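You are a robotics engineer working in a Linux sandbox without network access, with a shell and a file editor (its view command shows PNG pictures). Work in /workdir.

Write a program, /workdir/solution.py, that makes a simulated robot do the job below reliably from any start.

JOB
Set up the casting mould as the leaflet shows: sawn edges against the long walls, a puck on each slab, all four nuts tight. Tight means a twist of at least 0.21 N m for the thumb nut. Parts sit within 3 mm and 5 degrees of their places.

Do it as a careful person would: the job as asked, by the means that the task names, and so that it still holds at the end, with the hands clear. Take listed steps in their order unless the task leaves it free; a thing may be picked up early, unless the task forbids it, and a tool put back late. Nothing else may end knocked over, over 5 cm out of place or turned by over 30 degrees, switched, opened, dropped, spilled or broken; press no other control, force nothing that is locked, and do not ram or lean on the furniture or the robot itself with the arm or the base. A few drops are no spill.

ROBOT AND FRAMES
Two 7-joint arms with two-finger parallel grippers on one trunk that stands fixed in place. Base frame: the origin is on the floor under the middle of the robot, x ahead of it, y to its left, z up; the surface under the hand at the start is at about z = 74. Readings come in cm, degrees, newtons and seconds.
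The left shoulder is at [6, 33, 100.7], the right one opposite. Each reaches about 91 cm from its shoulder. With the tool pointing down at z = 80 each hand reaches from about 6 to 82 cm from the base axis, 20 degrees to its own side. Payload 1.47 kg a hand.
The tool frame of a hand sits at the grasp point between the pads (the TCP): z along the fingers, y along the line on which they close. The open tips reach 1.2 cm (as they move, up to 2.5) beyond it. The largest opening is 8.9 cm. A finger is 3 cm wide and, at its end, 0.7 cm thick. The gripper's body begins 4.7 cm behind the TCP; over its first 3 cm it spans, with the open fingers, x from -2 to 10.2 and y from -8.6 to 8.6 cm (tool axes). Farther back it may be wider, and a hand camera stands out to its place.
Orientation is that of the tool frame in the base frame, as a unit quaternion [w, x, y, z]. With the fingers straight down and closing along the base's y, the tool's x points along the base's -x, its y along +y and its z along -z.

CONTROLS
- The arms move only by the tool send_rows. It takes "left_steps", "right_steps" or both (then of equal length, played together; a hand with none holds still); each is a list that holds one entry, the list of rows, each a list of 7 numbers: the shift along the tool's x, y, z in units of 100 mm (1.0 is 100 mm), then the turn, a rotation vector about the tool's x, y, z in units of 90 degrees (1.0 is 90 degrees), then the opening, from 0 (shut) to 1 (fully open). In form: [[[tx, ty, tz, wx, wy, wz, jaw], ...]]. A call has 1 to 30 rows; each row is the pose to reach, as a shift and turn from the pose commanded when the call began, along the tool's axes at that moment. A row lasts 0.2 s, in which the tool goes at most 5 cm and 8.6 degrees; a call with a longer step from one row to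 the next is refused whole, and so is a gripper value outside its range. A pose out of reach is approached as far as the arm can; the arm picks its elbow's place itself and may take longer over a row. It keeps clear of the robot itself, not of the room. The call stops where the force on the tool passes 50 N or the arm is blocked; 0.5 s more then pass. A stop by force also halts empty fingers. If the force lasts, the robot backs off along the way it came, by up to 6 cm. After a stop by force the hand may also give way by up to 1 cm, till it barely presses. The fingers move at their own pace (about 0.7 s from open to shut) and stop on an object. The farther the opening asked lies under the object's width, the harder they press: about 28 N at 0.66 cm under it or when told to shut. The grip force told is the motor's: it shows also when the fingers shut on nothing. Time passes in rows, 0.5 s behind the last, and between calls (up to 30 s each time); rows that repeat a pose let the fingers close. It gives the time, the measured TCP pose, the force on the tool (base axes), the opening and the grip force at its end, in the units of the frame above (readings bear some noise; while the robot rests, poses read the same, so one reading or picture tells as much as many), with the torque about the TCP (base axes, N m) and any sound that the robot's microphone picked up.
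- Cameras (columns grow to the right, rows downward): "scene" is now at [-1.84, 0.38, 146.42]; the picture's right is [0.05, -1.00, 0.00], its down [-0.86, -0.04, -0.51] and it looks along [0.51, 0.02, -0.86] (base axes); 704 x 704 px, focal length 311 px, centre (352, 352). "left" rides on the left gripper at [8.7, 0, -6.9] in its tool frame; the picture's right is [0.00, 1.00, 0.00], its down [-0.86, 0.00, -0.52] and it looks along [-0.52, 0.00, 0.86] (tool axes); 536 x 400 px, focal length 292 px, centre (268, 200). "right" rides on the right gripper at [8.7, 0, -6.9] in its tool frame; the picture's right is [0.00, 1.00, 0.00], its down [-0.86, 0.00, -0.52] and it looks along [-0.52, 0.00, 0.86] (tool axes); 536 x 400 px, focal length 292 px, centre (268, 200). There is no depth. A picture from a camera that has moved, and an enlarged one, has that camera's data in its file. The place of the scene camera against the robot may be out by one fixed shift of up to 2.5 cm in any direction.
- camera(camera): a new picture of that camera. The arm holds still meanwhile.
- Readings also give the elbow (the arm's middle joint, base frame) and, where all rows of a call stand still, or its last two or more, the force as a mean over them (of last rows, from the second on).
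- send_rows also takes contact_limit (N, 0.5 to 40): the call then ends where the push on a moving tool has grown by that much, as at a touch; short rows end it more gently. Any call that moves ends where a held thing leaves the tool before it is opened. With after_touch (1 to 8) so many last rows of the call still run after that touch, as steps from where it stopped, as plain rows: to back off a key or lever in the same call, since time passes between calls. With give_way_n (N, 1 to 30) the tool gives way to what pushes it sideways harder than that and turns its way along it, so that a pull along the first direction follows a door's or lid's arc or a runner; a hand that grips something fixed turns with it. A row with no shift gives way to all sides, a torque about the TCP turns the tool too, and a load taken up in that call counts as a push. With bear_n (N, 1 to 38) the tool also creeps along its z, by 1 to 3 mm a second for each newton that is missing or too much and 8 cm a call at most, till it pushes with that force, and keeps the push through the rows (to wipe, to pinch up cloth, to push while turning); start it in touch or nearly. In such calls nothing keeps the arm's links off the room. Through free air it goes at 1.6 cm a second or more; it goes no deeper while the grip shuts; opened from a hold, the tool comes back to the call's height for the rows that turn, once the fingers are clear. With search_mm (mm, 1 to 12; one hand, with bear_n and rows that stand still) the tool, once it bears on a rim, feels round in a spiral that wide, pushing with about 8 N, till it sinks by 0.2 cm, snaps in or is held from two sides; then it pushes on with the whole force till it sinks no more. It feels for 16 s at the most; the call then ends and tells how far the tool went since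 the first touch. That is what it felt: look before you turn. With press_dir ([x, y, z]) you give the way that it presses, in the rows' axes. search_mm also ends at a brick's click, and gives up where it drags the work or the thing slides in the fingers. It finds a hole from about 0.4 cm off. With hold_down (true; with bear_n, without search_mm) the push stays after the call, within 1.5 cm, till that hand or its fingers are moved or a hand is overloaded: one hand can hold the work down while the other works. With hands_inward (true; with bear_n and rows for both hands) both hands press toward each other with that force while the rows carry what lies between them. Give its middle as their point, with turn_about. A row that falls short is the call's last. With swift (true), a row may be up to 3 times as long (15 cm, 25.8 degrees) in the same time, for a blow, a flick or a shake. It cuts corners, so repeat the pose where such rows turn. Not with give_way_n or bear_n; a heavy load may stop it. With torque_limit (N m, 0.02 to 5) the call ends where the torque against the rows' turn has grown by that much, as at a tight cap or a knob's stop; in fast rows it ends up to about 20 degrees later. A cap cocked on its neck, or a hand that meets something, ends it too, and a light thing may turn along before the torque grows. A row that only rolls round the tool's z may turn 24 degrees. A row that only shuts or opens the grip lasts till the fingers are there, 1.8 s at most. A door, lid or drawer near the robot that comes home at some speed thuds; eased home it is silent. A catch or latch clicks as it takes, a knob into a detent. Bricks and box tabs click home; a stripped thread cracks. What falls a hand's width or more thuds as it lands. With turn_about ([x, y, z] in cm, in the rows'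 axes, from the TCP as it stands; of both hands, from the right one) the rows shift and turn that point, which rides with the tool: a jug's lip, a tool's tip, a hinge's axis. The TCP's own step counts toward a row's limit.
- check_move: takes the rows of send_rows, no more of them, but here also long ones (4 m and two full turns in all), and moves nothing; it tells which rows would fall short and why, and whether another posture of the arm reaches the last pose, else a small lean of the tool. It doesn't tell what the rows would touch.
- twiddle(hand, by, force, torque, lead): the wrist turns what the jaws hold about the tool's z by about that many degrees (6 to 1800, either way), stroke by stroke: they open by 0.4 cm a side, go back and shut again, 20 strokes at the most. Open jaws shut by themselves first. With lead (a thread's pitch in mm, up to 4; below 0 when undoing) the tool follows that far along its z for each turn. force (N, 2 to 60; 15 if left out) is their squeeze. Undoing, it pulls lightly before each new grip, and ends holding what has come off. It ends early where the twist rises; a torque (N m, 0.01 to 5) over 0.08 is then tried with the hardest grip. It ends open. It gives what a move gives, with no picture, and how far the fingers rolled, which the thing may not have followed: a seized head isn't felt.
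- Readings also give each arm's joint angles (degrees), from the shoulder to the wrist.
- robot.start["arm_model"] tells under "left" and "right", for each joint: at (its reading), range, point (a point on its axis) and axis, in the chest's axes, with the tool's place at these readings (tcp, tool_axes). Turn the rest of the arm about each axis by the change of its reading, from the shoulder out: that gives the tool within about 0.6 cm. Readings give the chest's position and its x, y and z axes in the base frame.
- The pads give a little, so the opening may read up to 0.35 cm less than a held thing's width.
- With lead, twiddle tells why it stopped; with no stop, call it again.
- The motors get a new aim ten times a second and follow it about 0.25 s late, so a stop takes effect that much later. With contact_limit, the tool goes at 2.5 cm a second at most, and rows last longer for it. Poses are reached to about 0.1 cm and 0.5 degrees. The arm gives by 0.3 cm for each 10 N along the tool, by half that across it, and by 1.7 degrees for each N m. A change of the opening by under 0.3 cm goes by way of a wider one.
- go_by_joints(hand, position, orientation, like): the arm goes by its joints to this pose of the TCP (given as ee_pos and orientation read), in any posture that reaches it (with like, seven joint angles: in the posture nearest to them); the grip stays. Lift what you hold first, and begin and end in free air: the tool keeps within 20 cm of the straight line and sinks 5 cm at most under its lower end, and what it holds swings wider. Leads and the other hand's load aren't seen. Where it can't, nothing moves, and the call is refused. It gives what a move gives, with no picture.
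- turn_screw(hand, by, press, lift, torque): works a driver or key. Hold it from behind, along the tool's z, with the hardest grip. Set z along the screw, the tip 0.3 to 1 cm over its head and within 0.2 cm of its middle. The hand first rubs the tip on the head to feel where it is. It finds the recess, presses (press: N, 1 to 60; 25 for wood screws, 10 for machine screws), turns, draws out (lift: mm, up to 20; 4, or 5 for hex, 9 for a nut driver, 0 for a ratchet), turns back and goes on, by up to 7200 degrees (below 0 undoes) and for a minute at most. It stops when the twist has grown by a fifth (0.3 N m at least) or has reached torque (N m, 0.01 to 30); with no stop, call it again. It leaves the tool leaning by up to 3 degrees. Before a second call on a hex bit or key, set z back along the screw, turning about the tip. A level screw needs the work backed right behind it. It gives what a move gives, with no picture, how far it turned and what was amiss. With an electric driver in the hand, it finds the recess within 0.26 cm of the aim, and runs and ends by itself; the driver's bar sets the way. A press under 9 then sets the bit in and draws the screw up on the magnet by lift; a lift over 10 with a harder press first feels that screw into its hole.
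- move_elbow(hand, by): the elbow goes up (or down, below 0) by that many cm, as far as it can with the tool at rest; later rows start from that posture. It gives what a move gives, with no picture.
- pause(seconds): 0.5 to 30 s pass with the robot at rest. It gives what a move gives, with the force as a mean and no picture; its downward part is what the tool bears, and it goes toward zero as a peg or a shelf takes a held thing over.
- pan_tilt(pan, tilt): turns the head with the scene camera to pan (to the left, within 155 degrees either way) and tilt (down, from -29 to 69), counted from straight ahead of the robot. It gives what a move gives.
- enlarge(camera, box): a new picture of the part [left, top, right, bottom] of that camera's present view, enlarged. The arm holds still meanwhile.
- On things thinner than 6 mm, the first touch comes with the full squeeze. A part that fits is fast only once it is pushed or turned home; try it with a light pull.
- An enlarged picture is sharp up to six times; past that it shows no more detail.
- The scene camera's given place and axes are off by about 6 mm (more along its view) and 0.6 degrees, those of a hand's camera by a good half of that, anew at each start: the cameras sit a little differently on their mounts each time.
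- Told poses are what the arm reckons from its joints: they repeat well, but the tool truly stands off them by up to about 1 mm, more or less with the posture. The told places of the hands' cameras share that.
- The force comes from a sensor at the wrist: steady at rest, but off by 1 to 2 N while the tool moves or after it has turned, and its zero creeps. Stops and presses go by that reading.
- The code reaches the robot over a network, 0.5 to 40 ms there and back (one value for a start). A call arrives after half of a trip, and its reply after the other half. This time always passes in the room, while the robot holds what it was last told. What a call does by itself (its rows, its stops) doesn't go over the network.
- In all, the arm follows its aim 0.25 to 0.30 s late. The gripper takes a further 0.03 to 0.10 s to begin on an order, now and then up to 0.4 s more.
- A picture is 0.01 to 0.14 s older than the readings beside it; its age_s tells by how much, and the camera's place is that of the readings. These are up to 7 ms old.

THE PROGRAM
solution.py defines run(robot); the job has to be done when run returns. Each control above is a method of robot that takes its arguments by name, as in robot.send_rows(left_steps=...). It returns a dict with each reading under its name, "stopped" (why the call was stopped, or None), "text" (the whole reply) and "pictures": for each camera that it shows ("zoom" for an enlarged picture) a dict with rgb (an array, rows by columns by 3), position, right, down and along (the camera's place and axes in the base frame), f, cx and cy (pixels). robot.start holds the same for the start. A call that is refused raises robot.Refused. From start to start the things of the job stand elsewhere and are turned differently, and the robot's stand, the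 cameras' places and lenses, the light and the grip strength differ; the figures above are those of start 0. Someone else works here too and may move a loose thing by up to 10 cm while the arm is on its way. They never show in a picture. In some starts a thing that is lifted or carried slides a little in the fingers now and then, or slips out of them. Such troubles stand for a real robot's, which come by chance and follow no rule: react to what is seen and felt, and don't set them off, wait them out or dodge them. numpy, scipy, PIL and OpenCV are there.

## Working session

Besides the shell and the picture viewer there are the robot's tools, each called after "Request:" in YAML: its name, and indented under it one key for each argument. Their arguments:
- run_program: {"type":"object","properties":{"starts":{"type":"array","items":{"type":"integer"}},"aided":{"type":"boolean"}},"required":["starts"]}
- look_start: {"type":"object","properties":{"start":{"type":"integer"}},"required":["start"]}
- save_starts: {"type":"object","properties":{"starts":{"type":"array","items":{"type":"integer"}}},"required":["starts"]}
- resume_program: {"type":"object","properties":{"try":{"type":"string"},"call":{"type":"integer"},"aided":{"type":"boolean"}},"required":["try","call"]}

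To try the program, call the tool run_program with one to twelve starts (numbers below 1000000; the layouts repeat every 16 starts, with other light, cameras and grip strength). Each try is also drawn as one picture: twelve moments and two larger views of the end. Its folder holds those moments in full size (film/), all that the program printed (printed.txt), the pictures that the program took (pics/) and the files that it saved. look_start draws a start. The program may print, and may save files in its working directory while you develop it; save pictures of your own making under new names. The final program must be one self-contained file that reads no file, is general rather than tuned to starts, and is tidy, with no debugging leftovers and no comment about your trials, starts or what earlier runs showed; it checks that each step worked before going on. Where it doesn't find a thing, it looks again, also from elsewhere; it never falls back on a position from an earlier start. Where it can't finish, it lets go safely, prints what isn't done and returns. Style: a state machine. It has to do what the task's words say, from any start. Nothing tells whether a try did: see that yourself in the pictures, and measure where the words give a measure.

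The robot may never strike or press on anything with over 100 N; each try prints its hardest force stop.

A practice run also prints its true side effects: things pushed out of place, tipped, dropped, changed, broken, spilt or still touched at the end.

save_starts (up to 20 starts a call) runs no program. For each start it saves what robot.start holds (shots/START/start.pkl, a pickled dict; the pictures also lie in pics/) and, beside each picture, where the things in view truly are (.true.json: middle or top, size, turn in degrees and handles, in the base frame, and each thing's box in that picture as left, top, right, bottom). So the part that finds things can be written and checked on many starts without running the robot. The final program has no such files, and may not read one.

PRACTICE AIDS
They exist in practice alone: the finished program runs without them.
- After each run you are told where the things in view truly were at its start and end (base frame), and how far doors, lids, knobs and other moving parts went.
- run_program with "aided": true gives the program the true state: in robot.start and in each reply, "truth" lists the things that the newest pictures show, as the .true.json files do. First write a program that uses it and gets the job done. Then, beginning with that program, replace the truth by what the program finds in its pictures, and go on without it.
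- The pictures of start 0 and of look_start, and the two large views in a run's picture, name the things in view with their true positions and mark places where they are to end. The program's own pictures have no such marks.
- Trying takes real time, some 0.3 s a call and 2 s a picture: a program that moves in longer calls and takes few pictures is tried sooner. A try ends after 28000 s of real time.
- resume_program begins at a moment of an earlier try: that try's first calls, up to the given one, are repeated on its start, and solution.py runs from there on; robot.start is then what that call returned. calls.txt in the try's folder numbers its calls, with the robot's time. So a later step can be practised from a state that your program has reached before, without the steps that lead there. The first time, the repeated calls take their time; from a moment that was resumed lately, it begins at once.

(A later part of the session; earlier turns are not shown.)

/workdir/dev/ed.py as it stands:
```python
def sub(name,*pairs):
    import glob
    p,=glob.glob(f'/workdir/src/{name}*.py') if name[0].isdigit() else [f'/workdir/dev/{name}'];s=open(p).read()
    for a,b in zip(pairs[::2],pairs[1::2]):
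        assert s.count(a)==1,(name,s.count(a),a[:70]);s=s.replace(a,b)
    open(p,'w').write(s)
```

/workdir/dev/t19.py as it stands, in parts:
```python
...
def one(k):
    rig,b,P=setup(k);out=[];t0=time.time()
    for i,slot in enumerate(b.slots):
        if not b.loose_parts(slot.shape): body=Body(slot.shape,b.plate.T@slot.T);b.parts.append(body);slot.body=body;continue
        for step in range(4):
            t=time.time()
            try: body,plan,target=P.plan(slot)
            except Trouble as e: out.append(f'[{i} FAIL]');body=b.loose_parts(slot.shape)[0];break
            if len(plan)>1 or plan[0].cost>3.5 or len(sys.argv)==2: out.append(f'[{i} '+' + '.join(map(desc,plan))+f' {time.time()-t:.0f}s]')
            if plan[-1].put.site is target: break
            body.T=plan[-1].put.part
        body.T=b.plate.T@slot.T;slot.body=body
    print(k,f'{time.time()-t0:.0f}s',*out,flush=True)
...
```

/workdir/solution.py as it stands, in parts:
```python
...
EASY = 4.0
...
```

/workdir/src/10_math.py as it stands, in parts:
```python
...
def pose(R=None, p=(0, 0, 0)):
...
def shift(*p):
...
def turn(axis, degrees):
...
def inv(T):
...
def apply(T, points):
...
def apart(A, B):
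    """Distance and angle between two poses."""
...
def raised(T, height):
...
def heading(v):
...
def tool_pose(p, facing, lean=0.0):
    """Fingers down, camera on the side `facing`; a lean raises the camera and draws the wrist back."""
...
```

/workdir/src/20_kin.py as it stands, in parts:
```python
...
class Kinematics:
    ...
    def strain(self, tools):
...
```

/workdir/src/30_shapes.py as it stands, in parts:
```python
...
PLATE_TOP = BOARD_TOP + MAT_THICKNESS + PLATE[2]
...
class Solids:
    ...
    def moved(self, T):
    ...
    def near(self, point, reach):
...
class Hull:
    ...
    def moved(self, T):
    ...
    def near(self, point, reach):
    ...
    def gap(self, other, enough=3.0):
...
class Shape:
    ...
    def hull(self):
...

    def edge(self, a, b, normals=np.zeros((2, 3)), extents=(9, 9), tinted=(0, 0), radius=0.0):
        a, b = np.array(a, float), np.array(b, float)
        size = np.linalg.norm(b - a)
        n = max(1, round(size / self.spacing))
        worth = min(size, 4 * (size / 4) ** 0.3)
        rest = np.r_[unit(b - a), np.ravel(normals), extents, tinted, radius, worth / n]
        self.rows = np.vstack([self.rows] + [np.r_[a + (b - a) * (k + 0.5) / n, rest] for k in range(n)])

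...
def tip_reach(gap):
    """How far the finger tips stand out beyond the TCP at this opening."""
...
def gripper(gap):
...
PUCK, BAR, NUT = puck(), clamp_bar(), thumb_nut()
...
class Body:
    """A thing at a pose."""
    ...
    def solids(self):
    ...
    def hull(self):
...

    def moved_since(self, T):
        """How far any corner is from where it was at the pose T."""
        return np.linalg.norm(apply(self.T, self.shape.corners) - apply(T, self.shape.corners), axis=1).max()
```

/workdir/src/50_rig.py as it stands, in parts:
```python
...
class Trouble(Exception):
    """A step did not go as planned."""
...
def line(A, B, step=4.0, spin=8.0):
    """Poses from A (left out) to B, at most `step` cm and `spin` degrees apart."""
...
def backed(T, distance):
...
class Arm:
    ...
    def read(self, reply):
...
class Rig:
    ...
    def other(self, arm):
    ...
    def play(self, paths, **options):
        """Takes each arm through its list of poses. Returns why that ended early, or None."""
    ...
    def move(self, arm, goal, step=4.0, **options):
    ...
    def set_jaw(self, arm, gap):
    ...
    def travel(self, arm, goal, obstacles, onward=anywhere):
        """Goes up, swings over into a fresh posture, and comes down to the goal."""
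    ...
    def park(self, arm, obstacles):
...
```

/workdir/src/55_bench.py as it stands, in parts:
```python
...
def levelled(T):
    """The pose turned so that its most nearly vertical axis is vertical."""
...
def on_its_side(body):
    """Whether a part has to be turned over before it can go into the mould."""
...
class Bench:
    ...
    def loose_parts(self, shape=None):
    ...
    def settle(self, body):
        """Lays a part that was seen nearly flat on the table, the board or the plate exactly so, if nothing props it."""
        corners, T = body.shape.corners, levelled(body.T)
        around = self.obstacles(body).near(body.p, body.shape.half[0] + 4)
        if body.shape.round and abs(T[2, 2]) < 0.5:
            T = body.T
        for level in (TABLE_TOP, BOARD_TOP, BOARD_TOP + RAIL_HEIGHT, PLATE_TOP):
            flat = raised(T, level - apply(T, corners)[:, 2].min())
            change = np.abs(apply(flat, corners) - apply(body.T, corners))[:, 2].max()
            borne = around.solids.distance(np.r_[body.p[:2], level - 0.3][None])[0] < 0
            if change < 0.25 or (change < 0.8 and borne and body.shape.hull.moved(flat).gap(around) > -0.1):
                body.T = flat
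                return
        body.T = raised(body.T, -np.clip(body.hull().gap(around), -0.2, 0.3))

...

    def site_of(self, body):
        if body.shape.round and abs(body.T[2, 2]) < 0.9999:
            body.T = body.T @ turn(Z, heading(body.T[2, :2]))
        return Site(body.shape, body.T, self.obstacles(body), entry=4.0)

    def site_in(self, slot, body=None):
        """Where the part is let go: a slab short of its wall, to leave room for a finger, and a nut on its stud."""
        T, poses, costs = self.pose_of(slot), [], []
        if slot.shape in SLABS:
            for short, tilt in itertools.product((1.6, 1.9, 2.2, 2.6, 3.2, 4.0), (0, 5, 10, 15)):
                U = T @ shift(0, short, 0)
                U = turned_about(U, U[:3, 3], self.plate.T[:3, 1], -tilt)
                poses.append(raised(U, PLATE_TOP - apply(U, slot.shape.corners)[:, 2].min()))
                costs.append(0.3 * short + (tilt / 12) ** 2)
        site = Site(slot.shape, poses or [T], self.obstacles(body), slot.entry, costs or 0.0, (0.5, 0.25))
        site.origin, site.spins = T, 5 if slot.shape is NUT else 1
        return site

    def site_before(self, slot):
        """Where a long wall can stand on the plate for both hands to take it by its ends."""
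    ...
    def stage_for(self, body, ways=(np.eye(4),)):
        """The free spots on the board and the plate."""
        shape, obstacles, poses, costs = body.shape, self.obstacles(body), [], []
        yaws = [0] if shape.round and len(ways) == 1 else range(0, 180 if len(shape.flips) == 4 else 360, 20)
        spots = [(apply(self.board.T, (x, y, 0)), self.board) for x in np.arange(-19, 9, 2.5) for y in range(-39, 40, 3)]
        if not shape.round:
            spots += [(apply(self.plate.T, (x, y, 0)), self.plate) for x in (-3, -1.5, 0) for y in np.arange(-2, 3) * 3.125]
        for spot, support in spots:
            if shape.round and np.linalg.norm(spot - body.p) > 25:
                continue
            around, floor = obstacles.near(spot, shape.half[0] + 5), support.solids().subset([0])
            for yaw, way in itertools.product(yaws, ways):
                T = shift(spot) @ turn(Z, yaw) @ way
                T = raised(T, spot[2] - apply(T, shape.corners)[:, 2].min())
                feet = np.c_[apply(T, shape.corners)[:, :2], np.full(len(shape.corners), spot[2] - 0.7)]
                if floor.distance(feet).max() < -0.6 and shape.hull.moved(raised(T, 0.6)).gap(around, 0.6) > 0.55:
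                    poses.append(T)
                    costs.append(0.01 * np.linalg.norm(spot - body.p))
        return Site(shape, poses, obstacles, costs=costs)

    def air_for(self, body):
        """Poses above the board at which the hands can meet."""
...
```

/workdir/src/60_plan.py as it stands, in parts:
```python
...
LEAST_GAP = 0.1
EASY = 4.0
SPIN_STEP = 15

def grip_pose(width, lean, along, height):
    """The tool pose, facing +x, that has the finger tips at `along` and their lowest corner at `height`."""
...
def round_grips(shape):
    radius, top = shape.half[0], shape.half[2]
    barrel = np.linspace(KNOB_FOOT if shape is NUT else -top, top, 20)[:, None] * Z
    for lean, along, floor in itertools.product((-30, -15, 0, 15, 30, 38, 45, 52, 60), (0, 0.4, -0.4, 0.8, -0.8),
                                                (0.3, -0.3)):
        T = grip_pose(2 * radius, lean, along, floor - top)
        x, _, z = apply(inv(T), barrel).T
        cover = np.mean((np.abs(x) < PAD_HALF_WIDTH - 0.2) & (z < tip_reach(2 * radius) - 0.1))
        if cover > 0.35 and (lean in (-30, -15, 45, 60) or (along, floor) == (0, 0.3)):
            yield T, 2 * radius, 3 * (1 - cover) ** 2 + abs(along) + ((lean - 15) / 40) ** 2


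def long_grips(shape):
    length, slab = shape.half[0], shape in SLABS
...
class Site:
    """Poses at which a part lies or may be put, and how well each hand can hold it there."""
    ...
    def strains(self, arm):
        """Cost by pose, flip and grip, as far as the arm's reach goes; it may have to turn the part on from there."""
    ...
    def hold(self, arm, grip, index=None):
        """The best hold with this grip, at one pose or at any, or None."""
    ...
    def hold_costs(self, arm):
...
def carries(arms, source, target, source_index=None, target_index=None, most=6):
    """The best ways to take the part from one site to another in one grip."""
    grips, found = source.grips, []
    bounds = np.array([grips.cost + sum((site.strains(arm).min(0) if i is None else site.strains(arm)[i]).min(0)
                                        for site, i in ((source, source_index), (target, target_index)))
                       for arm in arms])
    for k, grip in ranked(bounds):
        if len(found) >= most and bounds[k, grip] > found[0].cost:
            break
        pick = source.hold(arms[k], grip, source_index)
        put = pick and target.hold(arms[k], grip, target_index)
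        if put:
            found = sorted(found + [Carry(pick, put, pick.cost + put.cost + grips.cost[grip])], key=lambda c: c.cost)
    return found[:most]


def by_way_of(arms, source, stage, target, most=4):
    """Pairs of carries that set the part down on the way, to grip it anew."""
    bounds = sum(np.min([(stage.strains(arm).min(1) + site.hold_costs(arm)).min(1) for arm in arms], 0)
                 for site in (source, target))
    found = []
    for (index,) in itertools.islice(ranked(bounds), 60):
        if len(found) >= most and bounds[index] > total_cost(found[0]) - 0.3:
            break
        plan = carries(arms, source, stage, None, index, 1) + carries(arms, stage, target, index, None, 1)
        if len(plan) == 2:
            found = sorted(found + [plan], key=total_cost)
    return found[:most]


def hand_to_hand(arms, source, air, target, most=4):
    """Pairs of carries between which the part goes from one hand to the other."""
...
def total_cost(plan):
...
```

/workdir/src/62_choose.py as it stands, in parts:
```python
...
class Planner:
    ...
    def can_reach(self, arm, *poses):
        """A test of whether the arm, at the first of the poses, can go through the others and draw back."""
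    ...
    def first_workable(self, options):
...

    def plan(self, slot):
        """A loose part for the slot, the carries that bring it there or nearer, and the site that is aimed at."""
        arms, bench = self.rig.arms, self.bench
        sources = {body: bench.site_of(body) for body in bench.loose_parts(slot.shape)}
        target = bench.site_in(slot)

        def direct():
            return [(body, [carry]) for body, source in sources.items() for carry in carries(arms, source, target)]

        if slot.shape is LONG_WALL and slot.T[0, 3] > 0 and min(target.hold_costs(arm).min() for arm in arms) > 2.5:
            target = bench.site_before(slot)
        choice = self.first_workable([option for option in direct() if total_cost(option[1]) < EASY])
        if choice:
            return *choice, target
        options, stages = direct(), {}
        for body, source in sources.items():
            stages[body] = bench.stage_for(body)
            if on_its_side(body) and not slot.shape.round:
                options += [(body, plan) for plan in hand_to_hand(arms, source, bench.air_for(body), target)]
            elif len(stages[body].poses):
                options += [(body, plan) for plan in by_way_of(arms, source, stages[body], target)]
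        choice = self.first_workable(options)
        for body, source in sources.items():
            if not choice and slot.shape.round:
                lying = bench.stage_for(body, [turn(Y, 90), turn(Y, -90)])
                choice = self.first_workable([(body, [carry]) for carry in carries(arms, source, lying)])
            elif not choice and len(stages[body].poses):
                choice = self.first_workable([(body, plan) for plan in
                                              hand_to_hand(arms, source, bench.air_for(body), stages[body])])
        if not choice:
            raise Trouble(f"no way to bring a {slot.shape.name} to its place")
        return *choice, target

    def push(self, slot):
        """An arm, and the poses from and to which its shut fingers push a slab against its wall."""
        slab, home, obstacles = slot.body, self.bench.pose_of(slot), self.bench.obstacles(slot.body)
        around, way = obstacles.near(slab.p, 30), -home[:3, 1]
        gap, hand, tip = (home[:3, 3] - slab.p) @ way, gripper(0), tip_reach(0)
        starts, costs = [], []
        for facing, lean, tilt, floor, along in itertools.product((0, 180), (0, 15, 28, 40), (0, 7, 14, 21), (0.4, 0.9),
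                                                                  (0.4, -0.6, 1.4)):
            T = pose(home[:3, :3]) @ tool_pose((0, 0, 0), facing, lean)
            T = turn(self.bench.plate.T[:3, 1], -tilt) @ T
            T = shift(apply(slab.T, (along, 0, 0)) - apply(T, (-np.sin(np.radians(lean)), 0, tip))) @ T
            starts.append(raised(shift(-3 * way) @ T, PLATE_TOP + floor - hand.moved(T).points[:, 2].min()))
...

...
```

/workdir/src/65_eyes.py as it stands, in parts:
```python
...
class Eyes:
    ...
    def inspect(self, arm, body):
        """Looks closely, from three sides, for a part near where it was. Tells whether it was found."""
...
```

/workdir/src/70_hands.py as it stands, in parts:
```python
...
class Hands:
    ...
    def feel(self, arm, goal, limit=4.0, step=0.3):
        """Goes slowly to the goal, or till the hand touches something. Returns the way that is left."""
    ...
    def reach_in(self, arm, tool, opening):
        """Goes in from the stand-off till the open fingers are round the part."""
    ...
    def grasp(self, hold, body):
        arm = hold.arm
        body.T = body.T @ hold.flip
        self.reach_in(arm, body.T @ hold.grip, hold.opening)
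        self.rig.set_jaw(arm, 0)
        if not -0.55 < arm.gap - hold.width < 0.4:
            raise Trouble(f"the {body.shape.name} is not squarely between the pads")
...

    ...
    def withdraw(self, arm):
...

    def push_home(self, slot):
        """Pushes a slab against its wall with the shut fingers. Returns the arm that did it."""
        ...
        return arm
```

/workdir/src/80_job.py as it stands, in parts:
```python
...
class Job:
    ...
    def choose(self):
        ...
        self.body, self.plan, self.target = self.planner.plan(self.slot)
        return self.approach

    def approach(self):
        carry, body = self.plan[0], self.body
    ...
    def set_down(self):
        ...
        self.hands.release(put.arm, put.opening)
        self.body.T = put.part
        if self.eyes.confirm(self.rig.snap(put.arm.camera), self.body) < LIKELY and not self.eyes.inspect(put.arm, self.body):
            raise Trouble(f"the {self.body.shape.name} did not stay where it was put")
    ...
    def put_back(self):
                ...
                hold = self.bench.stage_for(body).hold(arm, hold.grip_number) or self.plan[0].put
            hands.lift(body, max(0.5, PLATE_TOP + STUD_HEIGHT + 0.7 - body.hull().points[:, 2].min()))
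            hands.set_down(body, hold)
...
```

View /workdir/m.png

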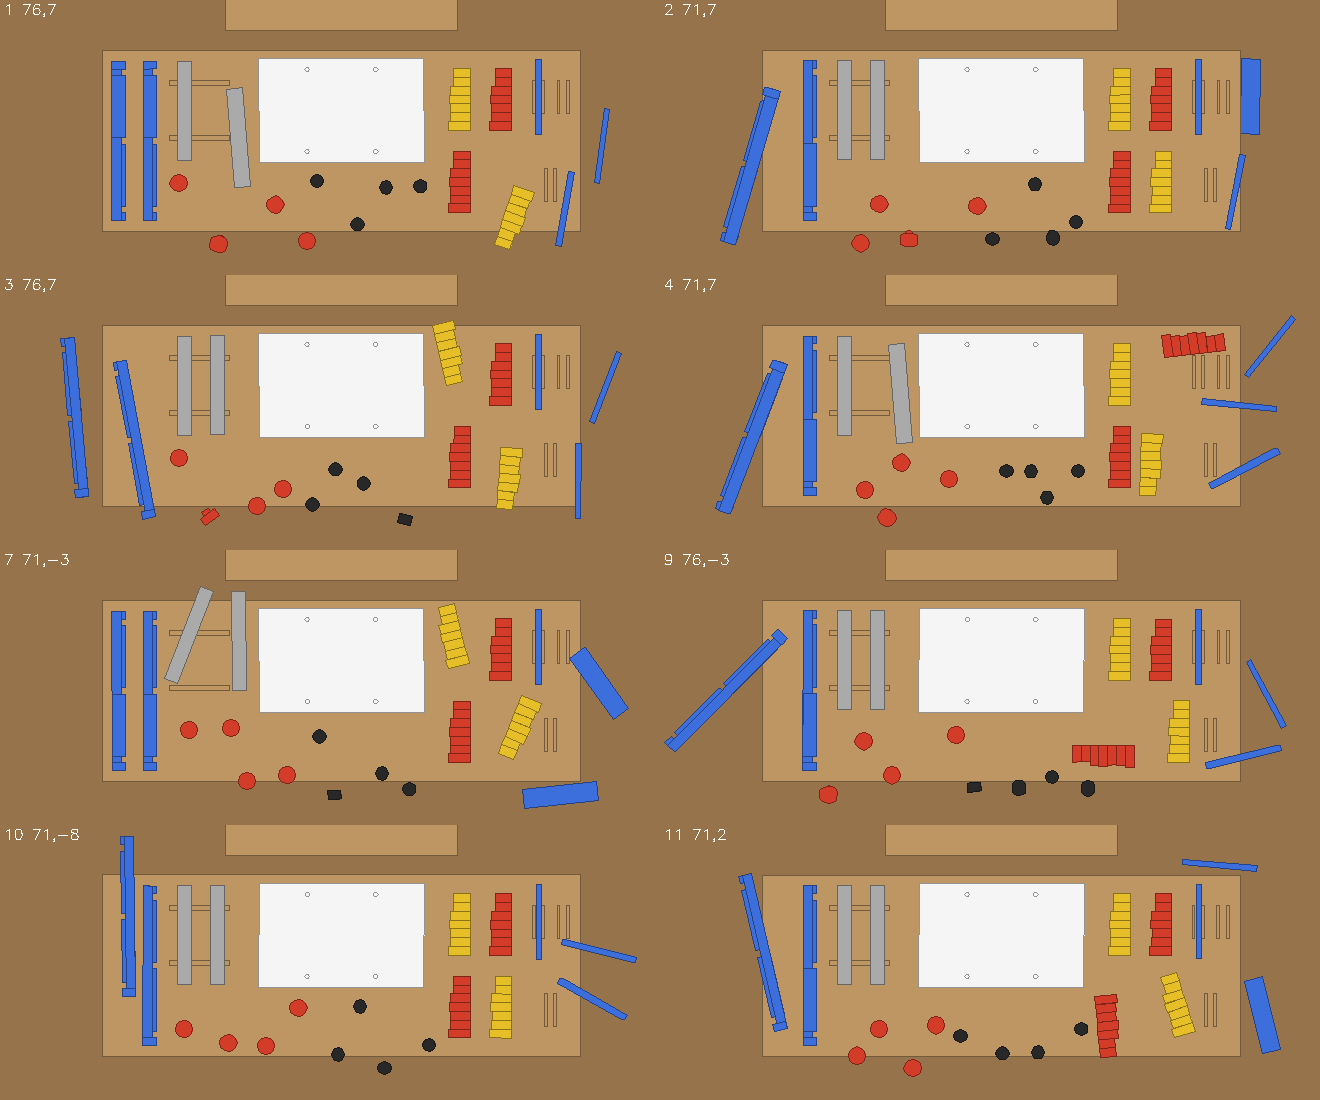

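```bash
cd /workdir/dev && export OMP_NUM_THREADS=1 OPENBLAS_NUM_THREADS=1 PYTHONUNBUFFERED=1 && python3 - <<'E'
from ed import sub
sub('60','(-30, -15, 0, 15, 30, 38, 45, 52, 60), (0, 0.4, -0.4, 0.8, -0.8),\n                                                (0.3, -0.3)):','(-30, -15, 0, 15, 30, 38, 45, 52, 60), (0, 0.4, -0.4, 0.8, -0.8),\n                                                (0.3, -0.3)):',
'''((lean - 15) / 40) ** 2
''','''((lean - 15) / 40) ** 2
    for lean in (75, 90, 105):
        yield backed(tool_pose(barrel.mean(0), 0, lean), tip_reach(2 * radius) - 0.55), 2 * radius, 1.5
''')
sub('55','''    def site_of(self, body):
        if body.shape.round and abs(body.T[2, 2]) < 0.9999:
            body.T = body.T @ turn(Z, heading(body.T[2, :2]))
        return Site(body.shape, body.T, self.obstacles(body), entry=4.0)
''','''    def site_of(self, body, rolls=(0,)):
        """Where a part lies; for a rough grip it may be taken as if it were rolled a little."""
        if body.shape.round and abs(body.T[2, 2]) < 0.9999:
            body.T = body.T @ turn(Z, heading(body.T[2, :2]))
        poses = [body.shape.resting(body.T @ turn(X, roll), body.bottom()) for roll in rolls]
        site = Site(body.shape, poses, self.obstacles(body), 4.0, (np.array(rolls) / 16) ** 2)
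        site.origin = body.T
        return site
''',
'poses.append(raised(U, PLATE_TOP - apply(U, slot.shape.corners)[:, 2].min()))','poses.append(slot.shape.resting(U, PLATE_TOP))',
'flat = raised(T, level - apply(T, corners)[:, 2].min())','flat = body.shape.resting(T, level)',
'''                T = shift(spot) @ turn(Z, yaw) @ way
                T = raised(T, spot[2] - apply(T, shape.corners)[:, 2].min())
''','''                T = shape.resting(shift(spot) @ turn(Z, yaw) @ way, spot[2])
''',
'''        yaws = [0] if shape.round and len(ways) == 1 else range(0, 180 if len(shape.flips) == 4 else 360, 20)
''','''        yaws = range(0, 180 if len(shape.flips) == 4 else 360, 20)
        if shape.round:
            yaws = [0] if ways[0][2, 2] == 1 else range(0, 360, 45)
''',
'''            if shape.round and np.linalg.norm(spot - body.p) > 25:
                continue
''','''            if shape.round and (spot[0] > self.board.p[0] - 13 or obstacles.solids.distance((spot + 3.5 * Z)[None])[0] < 3.45):
                continue
''')
sub('30','''    def edge(self, a, b, normals''','''    def resting(self, T, level):
        """The pose, raised or lowered till the shape's lowest corner is at a level."""
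        return raised(T, level - apply(T, self.corners)[:, 2].min())

    def edge(self, a, b, normals''','''    def moved_since(self''','''    def bottom(self):
        return apply(self.T, self.shape.corners)[:, 2].min()

    def moved_since(self''')
s=open('/workdir/src/62_choose.py').read()
a=s.index('    def plan(self, slot):');b=s.index('    def push(self')
s=s[:a]+'''    def plan(self, slot):
        """A loose part for the slot, the carries that bring it there or nearer (or None), and the site that is aimed at."""
        arms, bench = self.rig.arms, self.bench
        sources = {body: bench.site_of(body) for body in bench.loose_parts(slot.shape)}
        if not sources:
            raise Trouble(f"no {slot.shape.name} is to be seen")
        targets = [bench.site_in(slot)] + ([bench.site_before(slot)] if slot is bench.slots[0] else [])
        for target in targets:
            options = [(body, [carry]) for body, source in sources.items() for carry in carries(arms, source, target)]
            choice = self.first_workable([option for option in options if total_cost(option[1]) < EASY])
            if choice:
                return *choice, target
        for body, source in sources.items():
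            if on_its_side(body) and not slot.shape.round:
                options += [(body, plan) for plan in hand_to_hand(arms, source, bench.air_for(body), target)]
            else:
                options += [(body, plan) for plan in by_way_of(arms, source, bench.stage_for(body), target)]
        choice = self.first_workable([option for option in options if total_cost(option[1]) < AWKWARD])
        for body, source in sources.items():
            for plans in () if choice else self.first_steps(body, source):
                choice = self.first_workable([(body, plan) for plan in plans])
                if choice:
                    break
        return *(choice or self.first_workable(options) or (next(iter(sources)), None)), target

    def first_steps(self, body, source):
        """Lists of plans that only bring a part to lie better than it does."""
        arms, bench = self.rig.arms, self.bench
        if body.shape.round:
            for tilt in (15, 30, 90) if body.shape is PUCK else (0, 12, 65):
                yield [[carry] for carry in carries(arms, source, bench.stage_for(body, [turn(Y, tilt)]))]
            return
        if on_its_side(body):
            yield hand_to_hand(arms, source, bench.air_for(body), bench.stage_for(body))
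        flat = pose(levelled(body.T)[:3, :3])
        stage = bench.stage_for(body, [turn(Z, -heading(flat[:3, 0])) @ flat])
        yield [[carry] for carry in carries(arms, bench.site_of(body, range(-24, 25, 8)), stage)]

    def drag(self, body):
        """An arm, a pose of its shut fingers on top of a part, and the shift that gets the part free for a grip."""
        around, ways = self.bench.obstacles(body).near(body.p, body.shape.half[0] + 30), []
        for direction, distance in itertools.product(range(0, 360, 30), (2.5, 4.5, 7)):
            way = apply(turn(Z, direction), distance * X)
            if all(body.hull().moved(shift(s * way + 0.3 * Z)).gap(around) > 0.1 for s in (0.25, 0.5, 0.75, 1)):
                site = Site(body.shape, shift(0.8 * way) @ body.T, around)
                ways.append((min(site.hold_costs(arm).min() for arm in self.rig.arms) + 0.1 * distance, way))
        cost, way = min(ways, key=lambda pair: pair[0], default=(np.inf, None))
        top, hand, options = 2 * body.p[2] - body.bottom(), gripper(0), []
        for arm, facing, lean in itertools.product(self.rig.arms, range(-90, 91, 30), (0, 15, 30, 45)):
            T = shift(*body.p[:2], top) @ turn(Z, facing) @ grip_pose(0, lean, 0.5 * np.sign(lean), 0)
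            options.append((cost + arm.kinematics.strain(T)[0] + lean / 30, arm, T))
        for cost, arm, T in sorted(options, key=lambda option: option[0]):
            if np.isfinite(cost) and all(hand.moved(shift(s * way) @ T).gap(around) > 0.15 for s in (0, 0.5, 1)):
                return arm, T, way
        raise Trouble(f"there is no way to take hold of the {body.shape.name}")

'''+s[b:]
open('/workdir/src/62_choose.py','w').write(s)
sub('60','EASY = 4.0\n','EASY, AWKWARD = 3.5, 7.0\n',
'''    """Pairs of carries that set the part down on the way, to grip it anew."""
''','''    """Pairs of carries that set the part down on the way, to grip it anew."""
    if not len(stage.poses):
        return []
''','''(site.strains(arm).min(0) if i is None''','''(site.strains(arm).min(0, initial=np.inf) if i is None''')
sub('70','''        body.T = body.T @ hold.flip
        self.reach_in(arm, body.T @ hold.grip, hold.opening)
        self.rig.set_jaw(arm, 0)
        if not -0.55 < arm.gap - hold.width < 0.4:''','''        seen = hold.part if hold.site.aloft else hold.site.origin
        body.T = body.T @ inv(seen) @ hold.pose
        self.reach_in(arm, body.T @ hold.grip, hold.opening)
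        self.rig.set_jaw(arm, 0)
        if not -0.55 < arm.gap - hold.width < 0.4 + apart(seen, hold.part)[1] / 40:''',
'''    def push_home(self, slot):''','''    def drag(self, body):
        """Slides a part into the open, with the shut fingers pressed on it. Returns the arm that did it."""
        rig, obstacles = self.rig, self.bench.obstacles()
        arm, T, way = self.planner.drag(body)
        rig.park(rig.other(arm), obstacles)
        rig.set_jaw(arm, 0)
        rig.travel(arm, raised(T, 2.5), obstacles, self.planner.can_reach(arm, raised(T, 2.5), T, shift(way) @ T))
        if self.feel(arm, raised(T, -0.6), 3, 0.12) < 1.0:
            pressed = raised(arm.T, -0.2)
            rig.play({arm: line(arm.T, pressed, 0.1) + line(pressed, shift(way) @ pressed, 0.3)}, contact_limit=25)
            body.T = shift(way) @ body.T
        rig.move(arm, raised(arm.T, 1), 0.3)
        self.withdraw(arm)
        return arm

    def push_home(self, slot):''')
sub('80','''        return self.approach

    def approach''','''        return self.approach if self.plan else self.drag_free

    def drag_free(self):
        if not self.eyes.inspect(self.hands.drag(self.body), self.body):
            raise Trouble(f"the {self.body.shape.name} was lost from sight")
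        return self.choose

    def approach''',
'''        self.body.T = put.part
        if self.eyes''','''        self.body.T = self.body.shape.resting(levelled(put.part), Body(self.body.shape, put.part).bottom())
        if self.eyes''','body.hull().points[:, 2].min()','body.bottom()')
sub('t19.py','''            if len(plan)>1''','''            if not plan:
                try: a,T,way=P.drag(body);body.T=shift(way)@body.T;out.append(f'[{i} drag {way}]');continue
                except Trouble: out.append(f'[{i} FAIL]');break
            if plan[-1].put.site.origin is None or len(plan)>1''','body.T=plan[-1].put.part','U=plan[-1].put.part;body.T=body.shape.resting(levelled(U),Body(body.shape,U).bottom())')
E
time python3 t19.py | sort -n
```

```text
0 17s [4 r:10/0>A65/90 s-4 $2.3 + l:A-115/0>0/0 s0 $0.2 8s]
1 25s [0 l:0/15>-90/15 s0 $1.0 0s] [2 r:-10/0>80/0 s0 $0.5 + l:-100/15>0/15 s-0 $0.5 5s] [6 r:-0/28>95/30 s-0 $3.8 6s] [8 r:-0/15>-80/15 s0 $0.8 + r:100/28>93/28 s1 $2.2 5s] [14 l:3/16>80/15 s3 $3.7 6s]
2 16s [0 l:-0/15>-90/15 s0 $0.7 0s] [4 r:-5/22>100/15 s-0 $2.8 3s] [4 l:-80/0>A-115/30 s-2 $1.1 + r:A52/61>0/15 s-2 $0.4 8s]
3 31s [0 l:11/0>90/0 s3 $2.2 0s] [2 r:-1/0>80/0 s0 $0.5 + l:-100/15>0/15 s-0 $0.6 5s] [6 r:-0/28>95/30 s-0 $3.8 6s] [12 r:-13/60>-27/18 s2 $3.7 11s] [18 r:-144/39>15/52 s-1 $4.3 4s]
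4 24s [0 l:157/14>-90/15 s0 $0.7 0s] [7 r:97/8>160/0 s-4 $4.3 8s] [7 r:-20/15>-60/15 s0 $0.6 + l:-60/15>-90/15 s0 $1.5 5s] [14 l:5/2>100/0 s2 $3.5 5s]
5 23s [0 l:2/0>90/0 s3 $1.9 0s] [1 l:5/0>A-115/0 s3 $0.9 + r:A65/90>90/0 s-3 $1.2 11s] [4 r:-41/9>A-65/0 s2 $1.0 + l:A-25/90>-0/40 s-4 $1.1 9s]
6 27s [0 l:0/28>-90/28 s1 $1.4 0s] [1 l:-5/15>A130/90 s-3 $1.3 + r:A-65/15>90/15 s3 $0.9 7s] [4 r:9/28>A115/28 s-5 $2.7 + l:A-25/90>0/40 s-4 $1.2 7s] [5 r:-5/0>-80/0 s0 $0.6 + l:-80/28>-93/28 s1 $2.6 5s] [7 r:-2/28>95/30 s1 $4.2 5s]
7 34s [0 l:0/15>-90/15 s0 $1.0 0s] [3 r:-144/9>A115/30 s-1 $0.9 + l:A-52/61>0/15 s-3 $0.6 9s] [4 r:-84/16>60/0 s0 $2.6 4s] [4 l:-120/0>A-115/30 s-2 $1.2 + r:A52/61>0/15 s-2 $0.4 8s] [12 l:3/59>63/18 s2 $3.7 9s]
8 35s [0 l:0/15>-90/15 s0 $1.0 0s] [2 r:0/15>160/15 s-0 $0.5 + l:-20/15>0/15 s-0 $0.5 10s] [4 r:-18/15>A-73/33 s2 $1.4 + l:A-40/64>0/28 s-3 $0.8 7s] [5 r:18/0>-80/0 s0 $0.4 + l:-80/28>-93/28 s1 $2.3 5s] [6 r:-0/28>95/30 s-0 $3.8 6s] [8 r:0/15>-80/15 s0 $0.8 + r:100/28>93/28 s1 $2.2 5s]
9 22s [0 l:-0/28>-90/28 s1 $2.0 0s] [5 r:-0/28>98/31 s-0 $4.2 6s] [7 r:-0/15>-100/15 s0 $0.7 + l:-100/40>-94/40 s-1 $2.5 5s] [12 l:5/61>27/18 s2 $3.9 8s]
10 8s [0 l:180/24>-80/0 s-3 $4.9 5s] [0 r:-80/15>90/15 s-3 $1.2 0s]
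11 15s [0 l:-0/15>-90/15 s0 $0.8 0s] [3 r:13/0>A115/30 s-2 $1.1 + l:A-52/61>-0/15 s-2 $0.4 9s] [4 r:89/22>-80/15 s4 $4.6 2s]
12 12s [0 l:0/15>-90/15 s0 $0.8 0s] [12 l:17/60>72/18 s2 $5.0 9s]
13 14s [12 l:10/60>27/18 s2 $3.4 10s]
14 11s [4 r:-31/9>A-65/0 s1 $0.7 + l:A-37/90>-0/28 s-3 $0.7 8s]
15 21s [0 l:-0/28>-90/28 s1 $2.0 0s] [4 r:-25/0>A-65/0 s2 $1.3 + l:A-15/90>-0/50 s-4 $2.3 7s] [5 r:-0/28>98/31 s-0 $4.2 6s] [7 l:-0/50>-90/50 s-1 $3.8 5s]
real	2m58.430s
user	5m33.368s
sys	0m1.659s
```

```bash
cd /workdir && wc -l src/* dev/x_* && cat dev/build.py && cat dev/x_job.py dev/x_trace.py dev/x_stop.py
```

```text
    92 src/10_math.py
   130 src/20_kin.py
   405 src/30_shapes.py
   295 src/40_vision.py
   216 src/45_find.py
   268 src/50_rig.py
   195 src/55_bench.py
   232 src/60_plan.py
   152 src/62_choose.py
   208 src/65_eyes.py
   225 src/70_hands.py
   103 src/75_nuts.py
   197 src/80_job.py
    26 dev/x_collect.py
    40 dev/x_job.py
     5 dev/x_stop.py
    28 dev/x_trace.py
  2817 total
import sys,glob,pickle
# python3 dev/build.py final | [RUN:CALL] [extra files...]
a=sys.argv[1:];pre=[];D='/workdir/'
if a and ':' in a[0]:
    run,call=a.pop(0).split(':');f=open(glob.glob(f'{D}runs/{run}/states.pkl')[0],'rb')
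    while True:
        d=pickle.load(f)
        if d['call']==int(call): break
    print('resume',d['state']);pre=['RESUME='+repr(pickle.dumps(d))]
files=[] if a==['final'] else [D+'dev/x_trace.py',D+'dev/x_job.py']+a
rd=lambda F:[open(f).read().strip('\n') for f in F]
s='\n\n\n'.join(rd(sorted(glob.glob(D+'src/[0-9]*.py')))+pre+rd(files))+'\n'
compile(s,'solution.py','exec')
open(D+'solution.py','w').write(s);print(len(s.split('\n')),'lines')
def _v(T): return to_vector(T).round(2)
_track=track
def track(views,bodies,spread,frame,scenery,*a,**k):
    T0=bodies[0].T;s=_track(views,bodies,spread,frame,scenery,*a,**k)
    note('  track',bodies[0].shape.name,len(bodies),'v',[v.n for v in views],f'{s:.2f}','d',_v(inv(frame)@bodies[0].T@inv(T0)@frame))
    pickle.dump(dict(views=[v.n for v in views],bodies=[(b.shape.name,b.T) for b in bodies],T0=T0,scenery=[(b.shape.name,b.T) for b in scenery if b not in bodies],spread=spread,frame=frame,call=_n[0],cams={v.camera.name:(v.camera.mount.copy(),v.camera.balance.copy()) for v in views}),_fits);_fits.flush()
    return s
_fits=open('fits.pkl','wb');_states=open('states.pkl','wb');_t0=time.time()
def _desc(c):
    f=lambda h:f"{'A' if h.site.aloft else ''}{heading(h.tool[:3,0]):.0f}/{angle(h.tool[:3,2],-Z):.0f}"
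    return f"{c.arm.name[0]}:{f(c.pick)}>{f(c.put)} s{c.pick.grip[0,3]:.0f} ${c.cost:.1f}"
_step=Job.step
def _stepped(self,state):
    b=self.bench
    note('STATE',state.__name__,self.slot.name if self.slot else '',f'wall {time.time()-_t0:.0f} cpu {time.process_time():.0f}',*(map(_desc,self.plan) if state.__name__=='approach' else ()))
    if b.plate:
        ix=lambda x:b.parts.index(x) if x in b.parts else None
        pickle.dump(dict(call=_n[0],state=state.__name__,fixed=[x.T for x in (b.plate,b.board,b.leaflet)],parts=[(x.shape.name,x.T,x.score) for x in b.parts],slots=[(ix(s.body),s.done) for s in b.slots],slot=b.slots.index(self.slot) if self.slot else None,body=ix(self.body),
          cams=[(c.mount.copy(),c.balance.copy()) for c in (self.rig.head,self.rig.left.camera,self.rig.right.camera)],arms=[(a.jaw,ix(a.held),a.grip) for a in self.rig.arms],start={k:self.rig.robot.start[k] for k in('arm_model','chest position')}),_states);_states.flush()
    r=_step(self,state)
    if state.__name__=='survey':
        note('plate',_v(b.plate.T),'leaf',_v(b.leaflet.T))
        for x in b.loose_parts(): note('   ',x.shape.name,f'{x.score:.2f}',x.p.round(1),f'yaw {heading(x.T[:3,0]):.0f} tilt {angle(x.T[:3,2],Z):.0f}')
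    return r
Job.step=_stepped
if 'RESUME' in globals():
    def run(robot):
        d=pickle.loads(RESUME);_n[0]=d['call']
        for k,v in d['start'].items(): robot.start[k]=v
        j=Job(robot);b=j.bench;S={s.name:s for s in KIT}
        b.plate,b.board,b.leaflet=[Body(s,T) for s,T in zip((BASE_PLATE,KIT_BOARD,LEAFLET),d['fixed'])]
        b.parts=[Body(S[n],T) for n,T,_ in d['parts']];g=lambda i:None if i is None else b.parts[i]
        for s,(i,dn) in zip(b.slots,d['slots']): s.body,s.done=g(i),dn
        j.slot=None if d['slot'] is None else b.slots[d['slot']];j.body=g(d['body'])
        for c,(m,bl) in zip((j.rig.head,j.rig.left.camera,j.rig.right.camera),d['cams']): c.mount[:]=m;c.balance=bl
        for a,(jw,i,gr) in zip(j.rig.arms,d['arms']): a.jaw,a.held,a.grip,a.width=jw,g(i),gr,a.gap
        j.eyes.calibrated=True;j.eyes.surveys=1;j.rig.snap(j.rig.head)
        if 'experiment' in globals(): return experiment(j)
        state=getattr(j,d['state'])
        while state: state=j.step(state)
import pickle,time,sys,io,builtins
np.set_printoptions(precision=2,suppress=True,linewidth=200)
_tr=open('trace.txt','w');_n=[0,0.0];_views=open('views.pkl','wb');_nv=[0]
def note(*a):
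    builtins.print(f'#{_n[0]} {_n[1]:.0f}s',*a,file=_tr);_tr.flush()
def print(*a):
    builtins.print(*a);note('PRINT',*a)
_call=Rig.call
def _traced(self,control,**kw):
    _n[0]+=1
    try: r=_call(self,control,**kw)
    except Trouble as e: note('REFUSED',e);raise
    _n[1]=r.get('time_s',_n[1])
    if control in('camera','enlarge'): return r
    opts={k:v for k,v in kw.items() if not k.endswith('steps') and k not in('position','orientation','like')}
    extra=[l for l in r['text'].split('\n') if not l.startswith(('left_','right_','left joints','right joints','chest','head','time','stops so'))]
    for a in self.arms:
        if a.name+'_steps' in kw or kw.get('hand')==a.name:
            st=kw.get(a.name+'_steps')
            note('  >',a.name[0],control if not st else f'{len(st[0])}r',opts or '','p',a.T[:3,3],'z',a.T[:3,2],'f',a.force,'t',a.torque,'gap',a.gap,a.squeeze,'q',a.joints.round().astype(int),*extra)
    return r
Rig.call=_traced
_view_of=Rig.view_of
def _kept(self,picture,camera):
    v=_view_of(self,picture,camera);v.n=_nv[0];_nv[0]+=1;note('  > view',v.n,camera.name)
    pickle.dump(dict(png=cv2.imencode('.jpg',v.raw[...,::-1],[cv2.IMWRITE_JPEG_QUALITY,97,cv2.IMWRITE_JPEG_SAMPLING_FACTOR,cv2.IMWRITE_JPEG_SAMPLING_FACTOR_444])[1],told=v.told,f=v.f,centre=v.centre,cam=camera.name,blockers=(v.blockers.T,v.blockers.half,v.blockers.round),mount=camera.mount.copy(),balance=camera.balance.copy(),call=_n[0],tools={a.name:(a.T,a.gap,a.joints) for a in self.arms}),_views);_views.flush()
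    return v
Rig.view_of=_kept
_choose=Job.choose
def choose(self):
    if all(s.done for s in self.bench.slots[:15]): return None
    return _choose(self)
Job.choose=choose
```

```bash
cd /workdir && cat src/80_job*.py
```

```text
# ---------------------------------------------------------------------------
# The job, as a state machine: each state does one step, checks it and returns the next state
# ---------------------------------------------------------------------------

MOST_TROUBLES = 6
MOST_PLANS = 12


class Job:
    def __init__(self, robot):
        self.rig, self.bench = Rig(robot), Bench()
        self.eyes, self.planner = Eyes(self.rig, self.bench), Planner(self.rig, self.bench)
        self.hands = Hands(self.rig, self.bench, self.eyes, self.planner)
        self.wrench = Wrench(self.hands)
        self.slot = self.body = self.plan = self.target = self.stand = None
        self.troubles, self.plans = collections.Counter(), collections.Counter()

    def run(self):
        state = self.begin
        while state:
            state = self.step(state)

    def step(self, state):
        try:
            return state()
        except Trouble as trouble:
            print(f"Trouble: {trouble}")
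            self.troubles[self.slot] += 1
            return self.let_go if state == self.put_back else self.report if state == self.let_go else self.put_back

    def begin(self):
        for arm in self.rig.arms:
            self.rig.park(arm, self.bench.obstacles())
        if self.troubles[self.slot] >= MOST_TROUBLES:
            return self.report
        if not self.bench.plate:
            self.eyes.find_mould()
        return self.survey

    def survey(self):
        self.eyes.survey()
        return self.choose

    def choose(self):
        self.slot = next((slot for slot in self.bench.slots if not slot.done), None)
        self.plans[self.slot] += 1
        if not self.slot:
            return self.review
        if self.plans[self.slot] > MOST_PLANS:
            raise Trouble(f"the {self.slot.name} comes no nearer to its place")
        if self.slot.body:
            return self.tighten if self.slot.shape is NUT else self.push_home
        self.body, self.plan, self.target = self.planner.plan(self.slot)
        return self.approach if self.plan else self.drag_free

    def drag_free(self):
        if not self.eyes.inspect(self.hands.drag(self.body), self.body):
            raise Trouble(f"the {self.body.shape.name} was lost from sight")
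        return self.choose

    def approach(self):
        carry, body = self.plan[0], self.body
        self.hands.stand_off(carry.pick, self.planner.can_carry(carry))
        before = body.T
        score = self.eyes.confirm(self.rig.snap(carry.arm.camera), body)
        distance, degrees = apart(before, body.T)
        if score > LIKELY and distance < 0.7 and degrees < 8:
            return self.pick
        body.T = before
        if not self.eyes.inspect(carry.arm, body):
            raise Trouble(f"the {body.shape.name} is not where it was")
        return self.choose

    def pick(self):
        self.hands.grasp(self.plan[0].pick, self.body)
        self.hands.lift(self.body)
        return self.deliver

    def deliver(self):
        site = self.plan[0].put.site
        if site.origin is None:
            return self.hand_over if site.aloft else self.set_down
        return self.start_nut if self.slot.shape is NUT else self.fit_in

    def hand_over(self):
        give, carry, body = self.plan[0].put, self.plan[1], self.body
        self.hands.bring(body, give.pose, self.planner.can_put(give))
        self.hands.stand_off(carry.pick, self.planner.can_carry(carry))
        views = [self.rig.snap(arm.camera) for arm in (give.arm, carry.arm)]
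        if self.eyes.measure_grip(views, body) < LIKELY:
            raise Trouble(f"the {body.shape.name} is not seen in the hand as it should be")
        seen = Body(body.shape, body.T)
        track(views[1:], [seen], [0.1] * 3 + [0.5] * 3, seen.T, [])
        self.hands.grasp(carry.pick, seen)
        carry.arm.held = body
        self.plan.pop(0)
        self.hands.release(give.arm, give.opening)
        self.rig.park(give.arm, self.bench.obstacles())
        return self.deliver

    def set_down(self):
        put = self.plan[0].put
        self.hands.set_down(self.body, put)
        self.hands.release(put.arm, put.opening)
        self.body.T = self.body.shape.resting(levelled(put.part), Body(self.body.shape, put.part).bottom())
        if self.eyes.confirm(self.rig.snap(put.arm.camera), self.body) < LIKELY and not self.eyes.inspect(put.arm, self.body):
            raise Trouble(f"the {self.body.shape.name} did not stay where it was put")
        if put.site is self.target and self.body.moved_since(put.part) < 1.5:
            self.rig.park(put.arm, self.bench.obstacles())
            return self.fit_in_with_both_hands
        return self.choose

    def fit_in(self):
        put = self.plan[0].put
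        self.hands.place(self.body, self.slot, inv(put.site.origin) @ put.pose)
        self.hands.release(put.arm, put.opening)
        return self.verified([put.arm])

    def fit_in_with_both_hands(self):
        self.hands.clasp(self.body)
        self.stand = self.body.T
        self.hands.place(self.body, self.slot, np.eye(4))
        self.hands.unclasp()
        return self.verified(self.rig.arms)

    def push_home(self):
        self.body = self.slot.body
        return self.verified([self.hands.push_home(self.slot)])

    def verified(self, arms):
        """Looks with these hands whether the part is in its slot."""
        views, slot, body = [self.rig.snap(arm.camera) for arm in arms], self.slot, self.body
        slot.body = None
        self.eyes.follow_mould(views, body.p)
        body.T = levelled(raised(body.T, self.bench.pose_of(slot)[2, 3] - body.p[2]))
        if self.eyes.confirm(views[0], body) < LIKELY or not self.bench.has_entered(slot, body):
            raise Trouble(f"the {slot.name} is not seen in its place")
        self.bench.enter(slot, body)
        return self.choose

    def start_nut(self):
        put = self.plan[0].put
        self.wrench.start(self.body, self.slot, put)
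        self.hands.release(put.arm, put.opening)
        self.bench.enter(self.slot, self.body)
        return self.tighten

    def tighten(self):
        self.wrench.tighten(self.slot)
        self.slot.done = True
        return self.choose

    def review(self):
        """Looks the finished mould over from all round."""
        for arm in self.rig.arms:
            self.rig.park(arm, self.bench.obstacles())
        zooms, views, _ = self.eyes.tour(())
        if self.eyes.check_mould(zooms[:1] + views):
            self.eyes.survey()
        return self.report if all(slot.done for slot in self.bench.slots) else self.choose

    def put_back(self):
        """After trouble: sets down what is still held."""
        hands, body = self.hands, self.body
        for arm in self.rig.arms:
            if arm.held:
                self.rig.call("pause", seconds=1)
                arm.held = None if arm.has_lost_hold() else arm.held
        arms = self.rig.holders(body) if body else []
        if len(arms) == 2:
            hands.bring(body, raised(self.stand, STUD_HEIGHT + 1))
            hands.lower(body, self.stand)
        elif arms:
            arm, hold = arms[0], self.plan[0].pick
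            hands.get_clear(self.rig.other(arm))
            self.rig.park(self.rig.other(arm), self.bench.obstacles())
            if hold.site.aloft:
                hold = self.bench.stage_for(body).hold(arm, hold.grip_number) or self.plan[0].put
            hands.lift(body, max(0.5, PLATE_TOP + STUD_HEIGHT + 0.7 - body.bottom()))
            hands.set_down(body, hold)
        return self.let_go

    def let_go(self):
        if all(arm.held for arm in self.rig.arms):
            self.hands.unclasp()
        for arm in self.rig.arms:
            self.hands.get_clear(arm)
        return self.begin if self.troubles[self.slot] <= MOST_TROUBLES else self.report

    def report(self):
        undone = [slot.name for slot in self.bench.slots if not slot.done]
        print("Not done: " + ", ".join(undone) if undone else "The mould is set up and all four nuts are tight.")


def run(robot):
    Job(robot).run()
```

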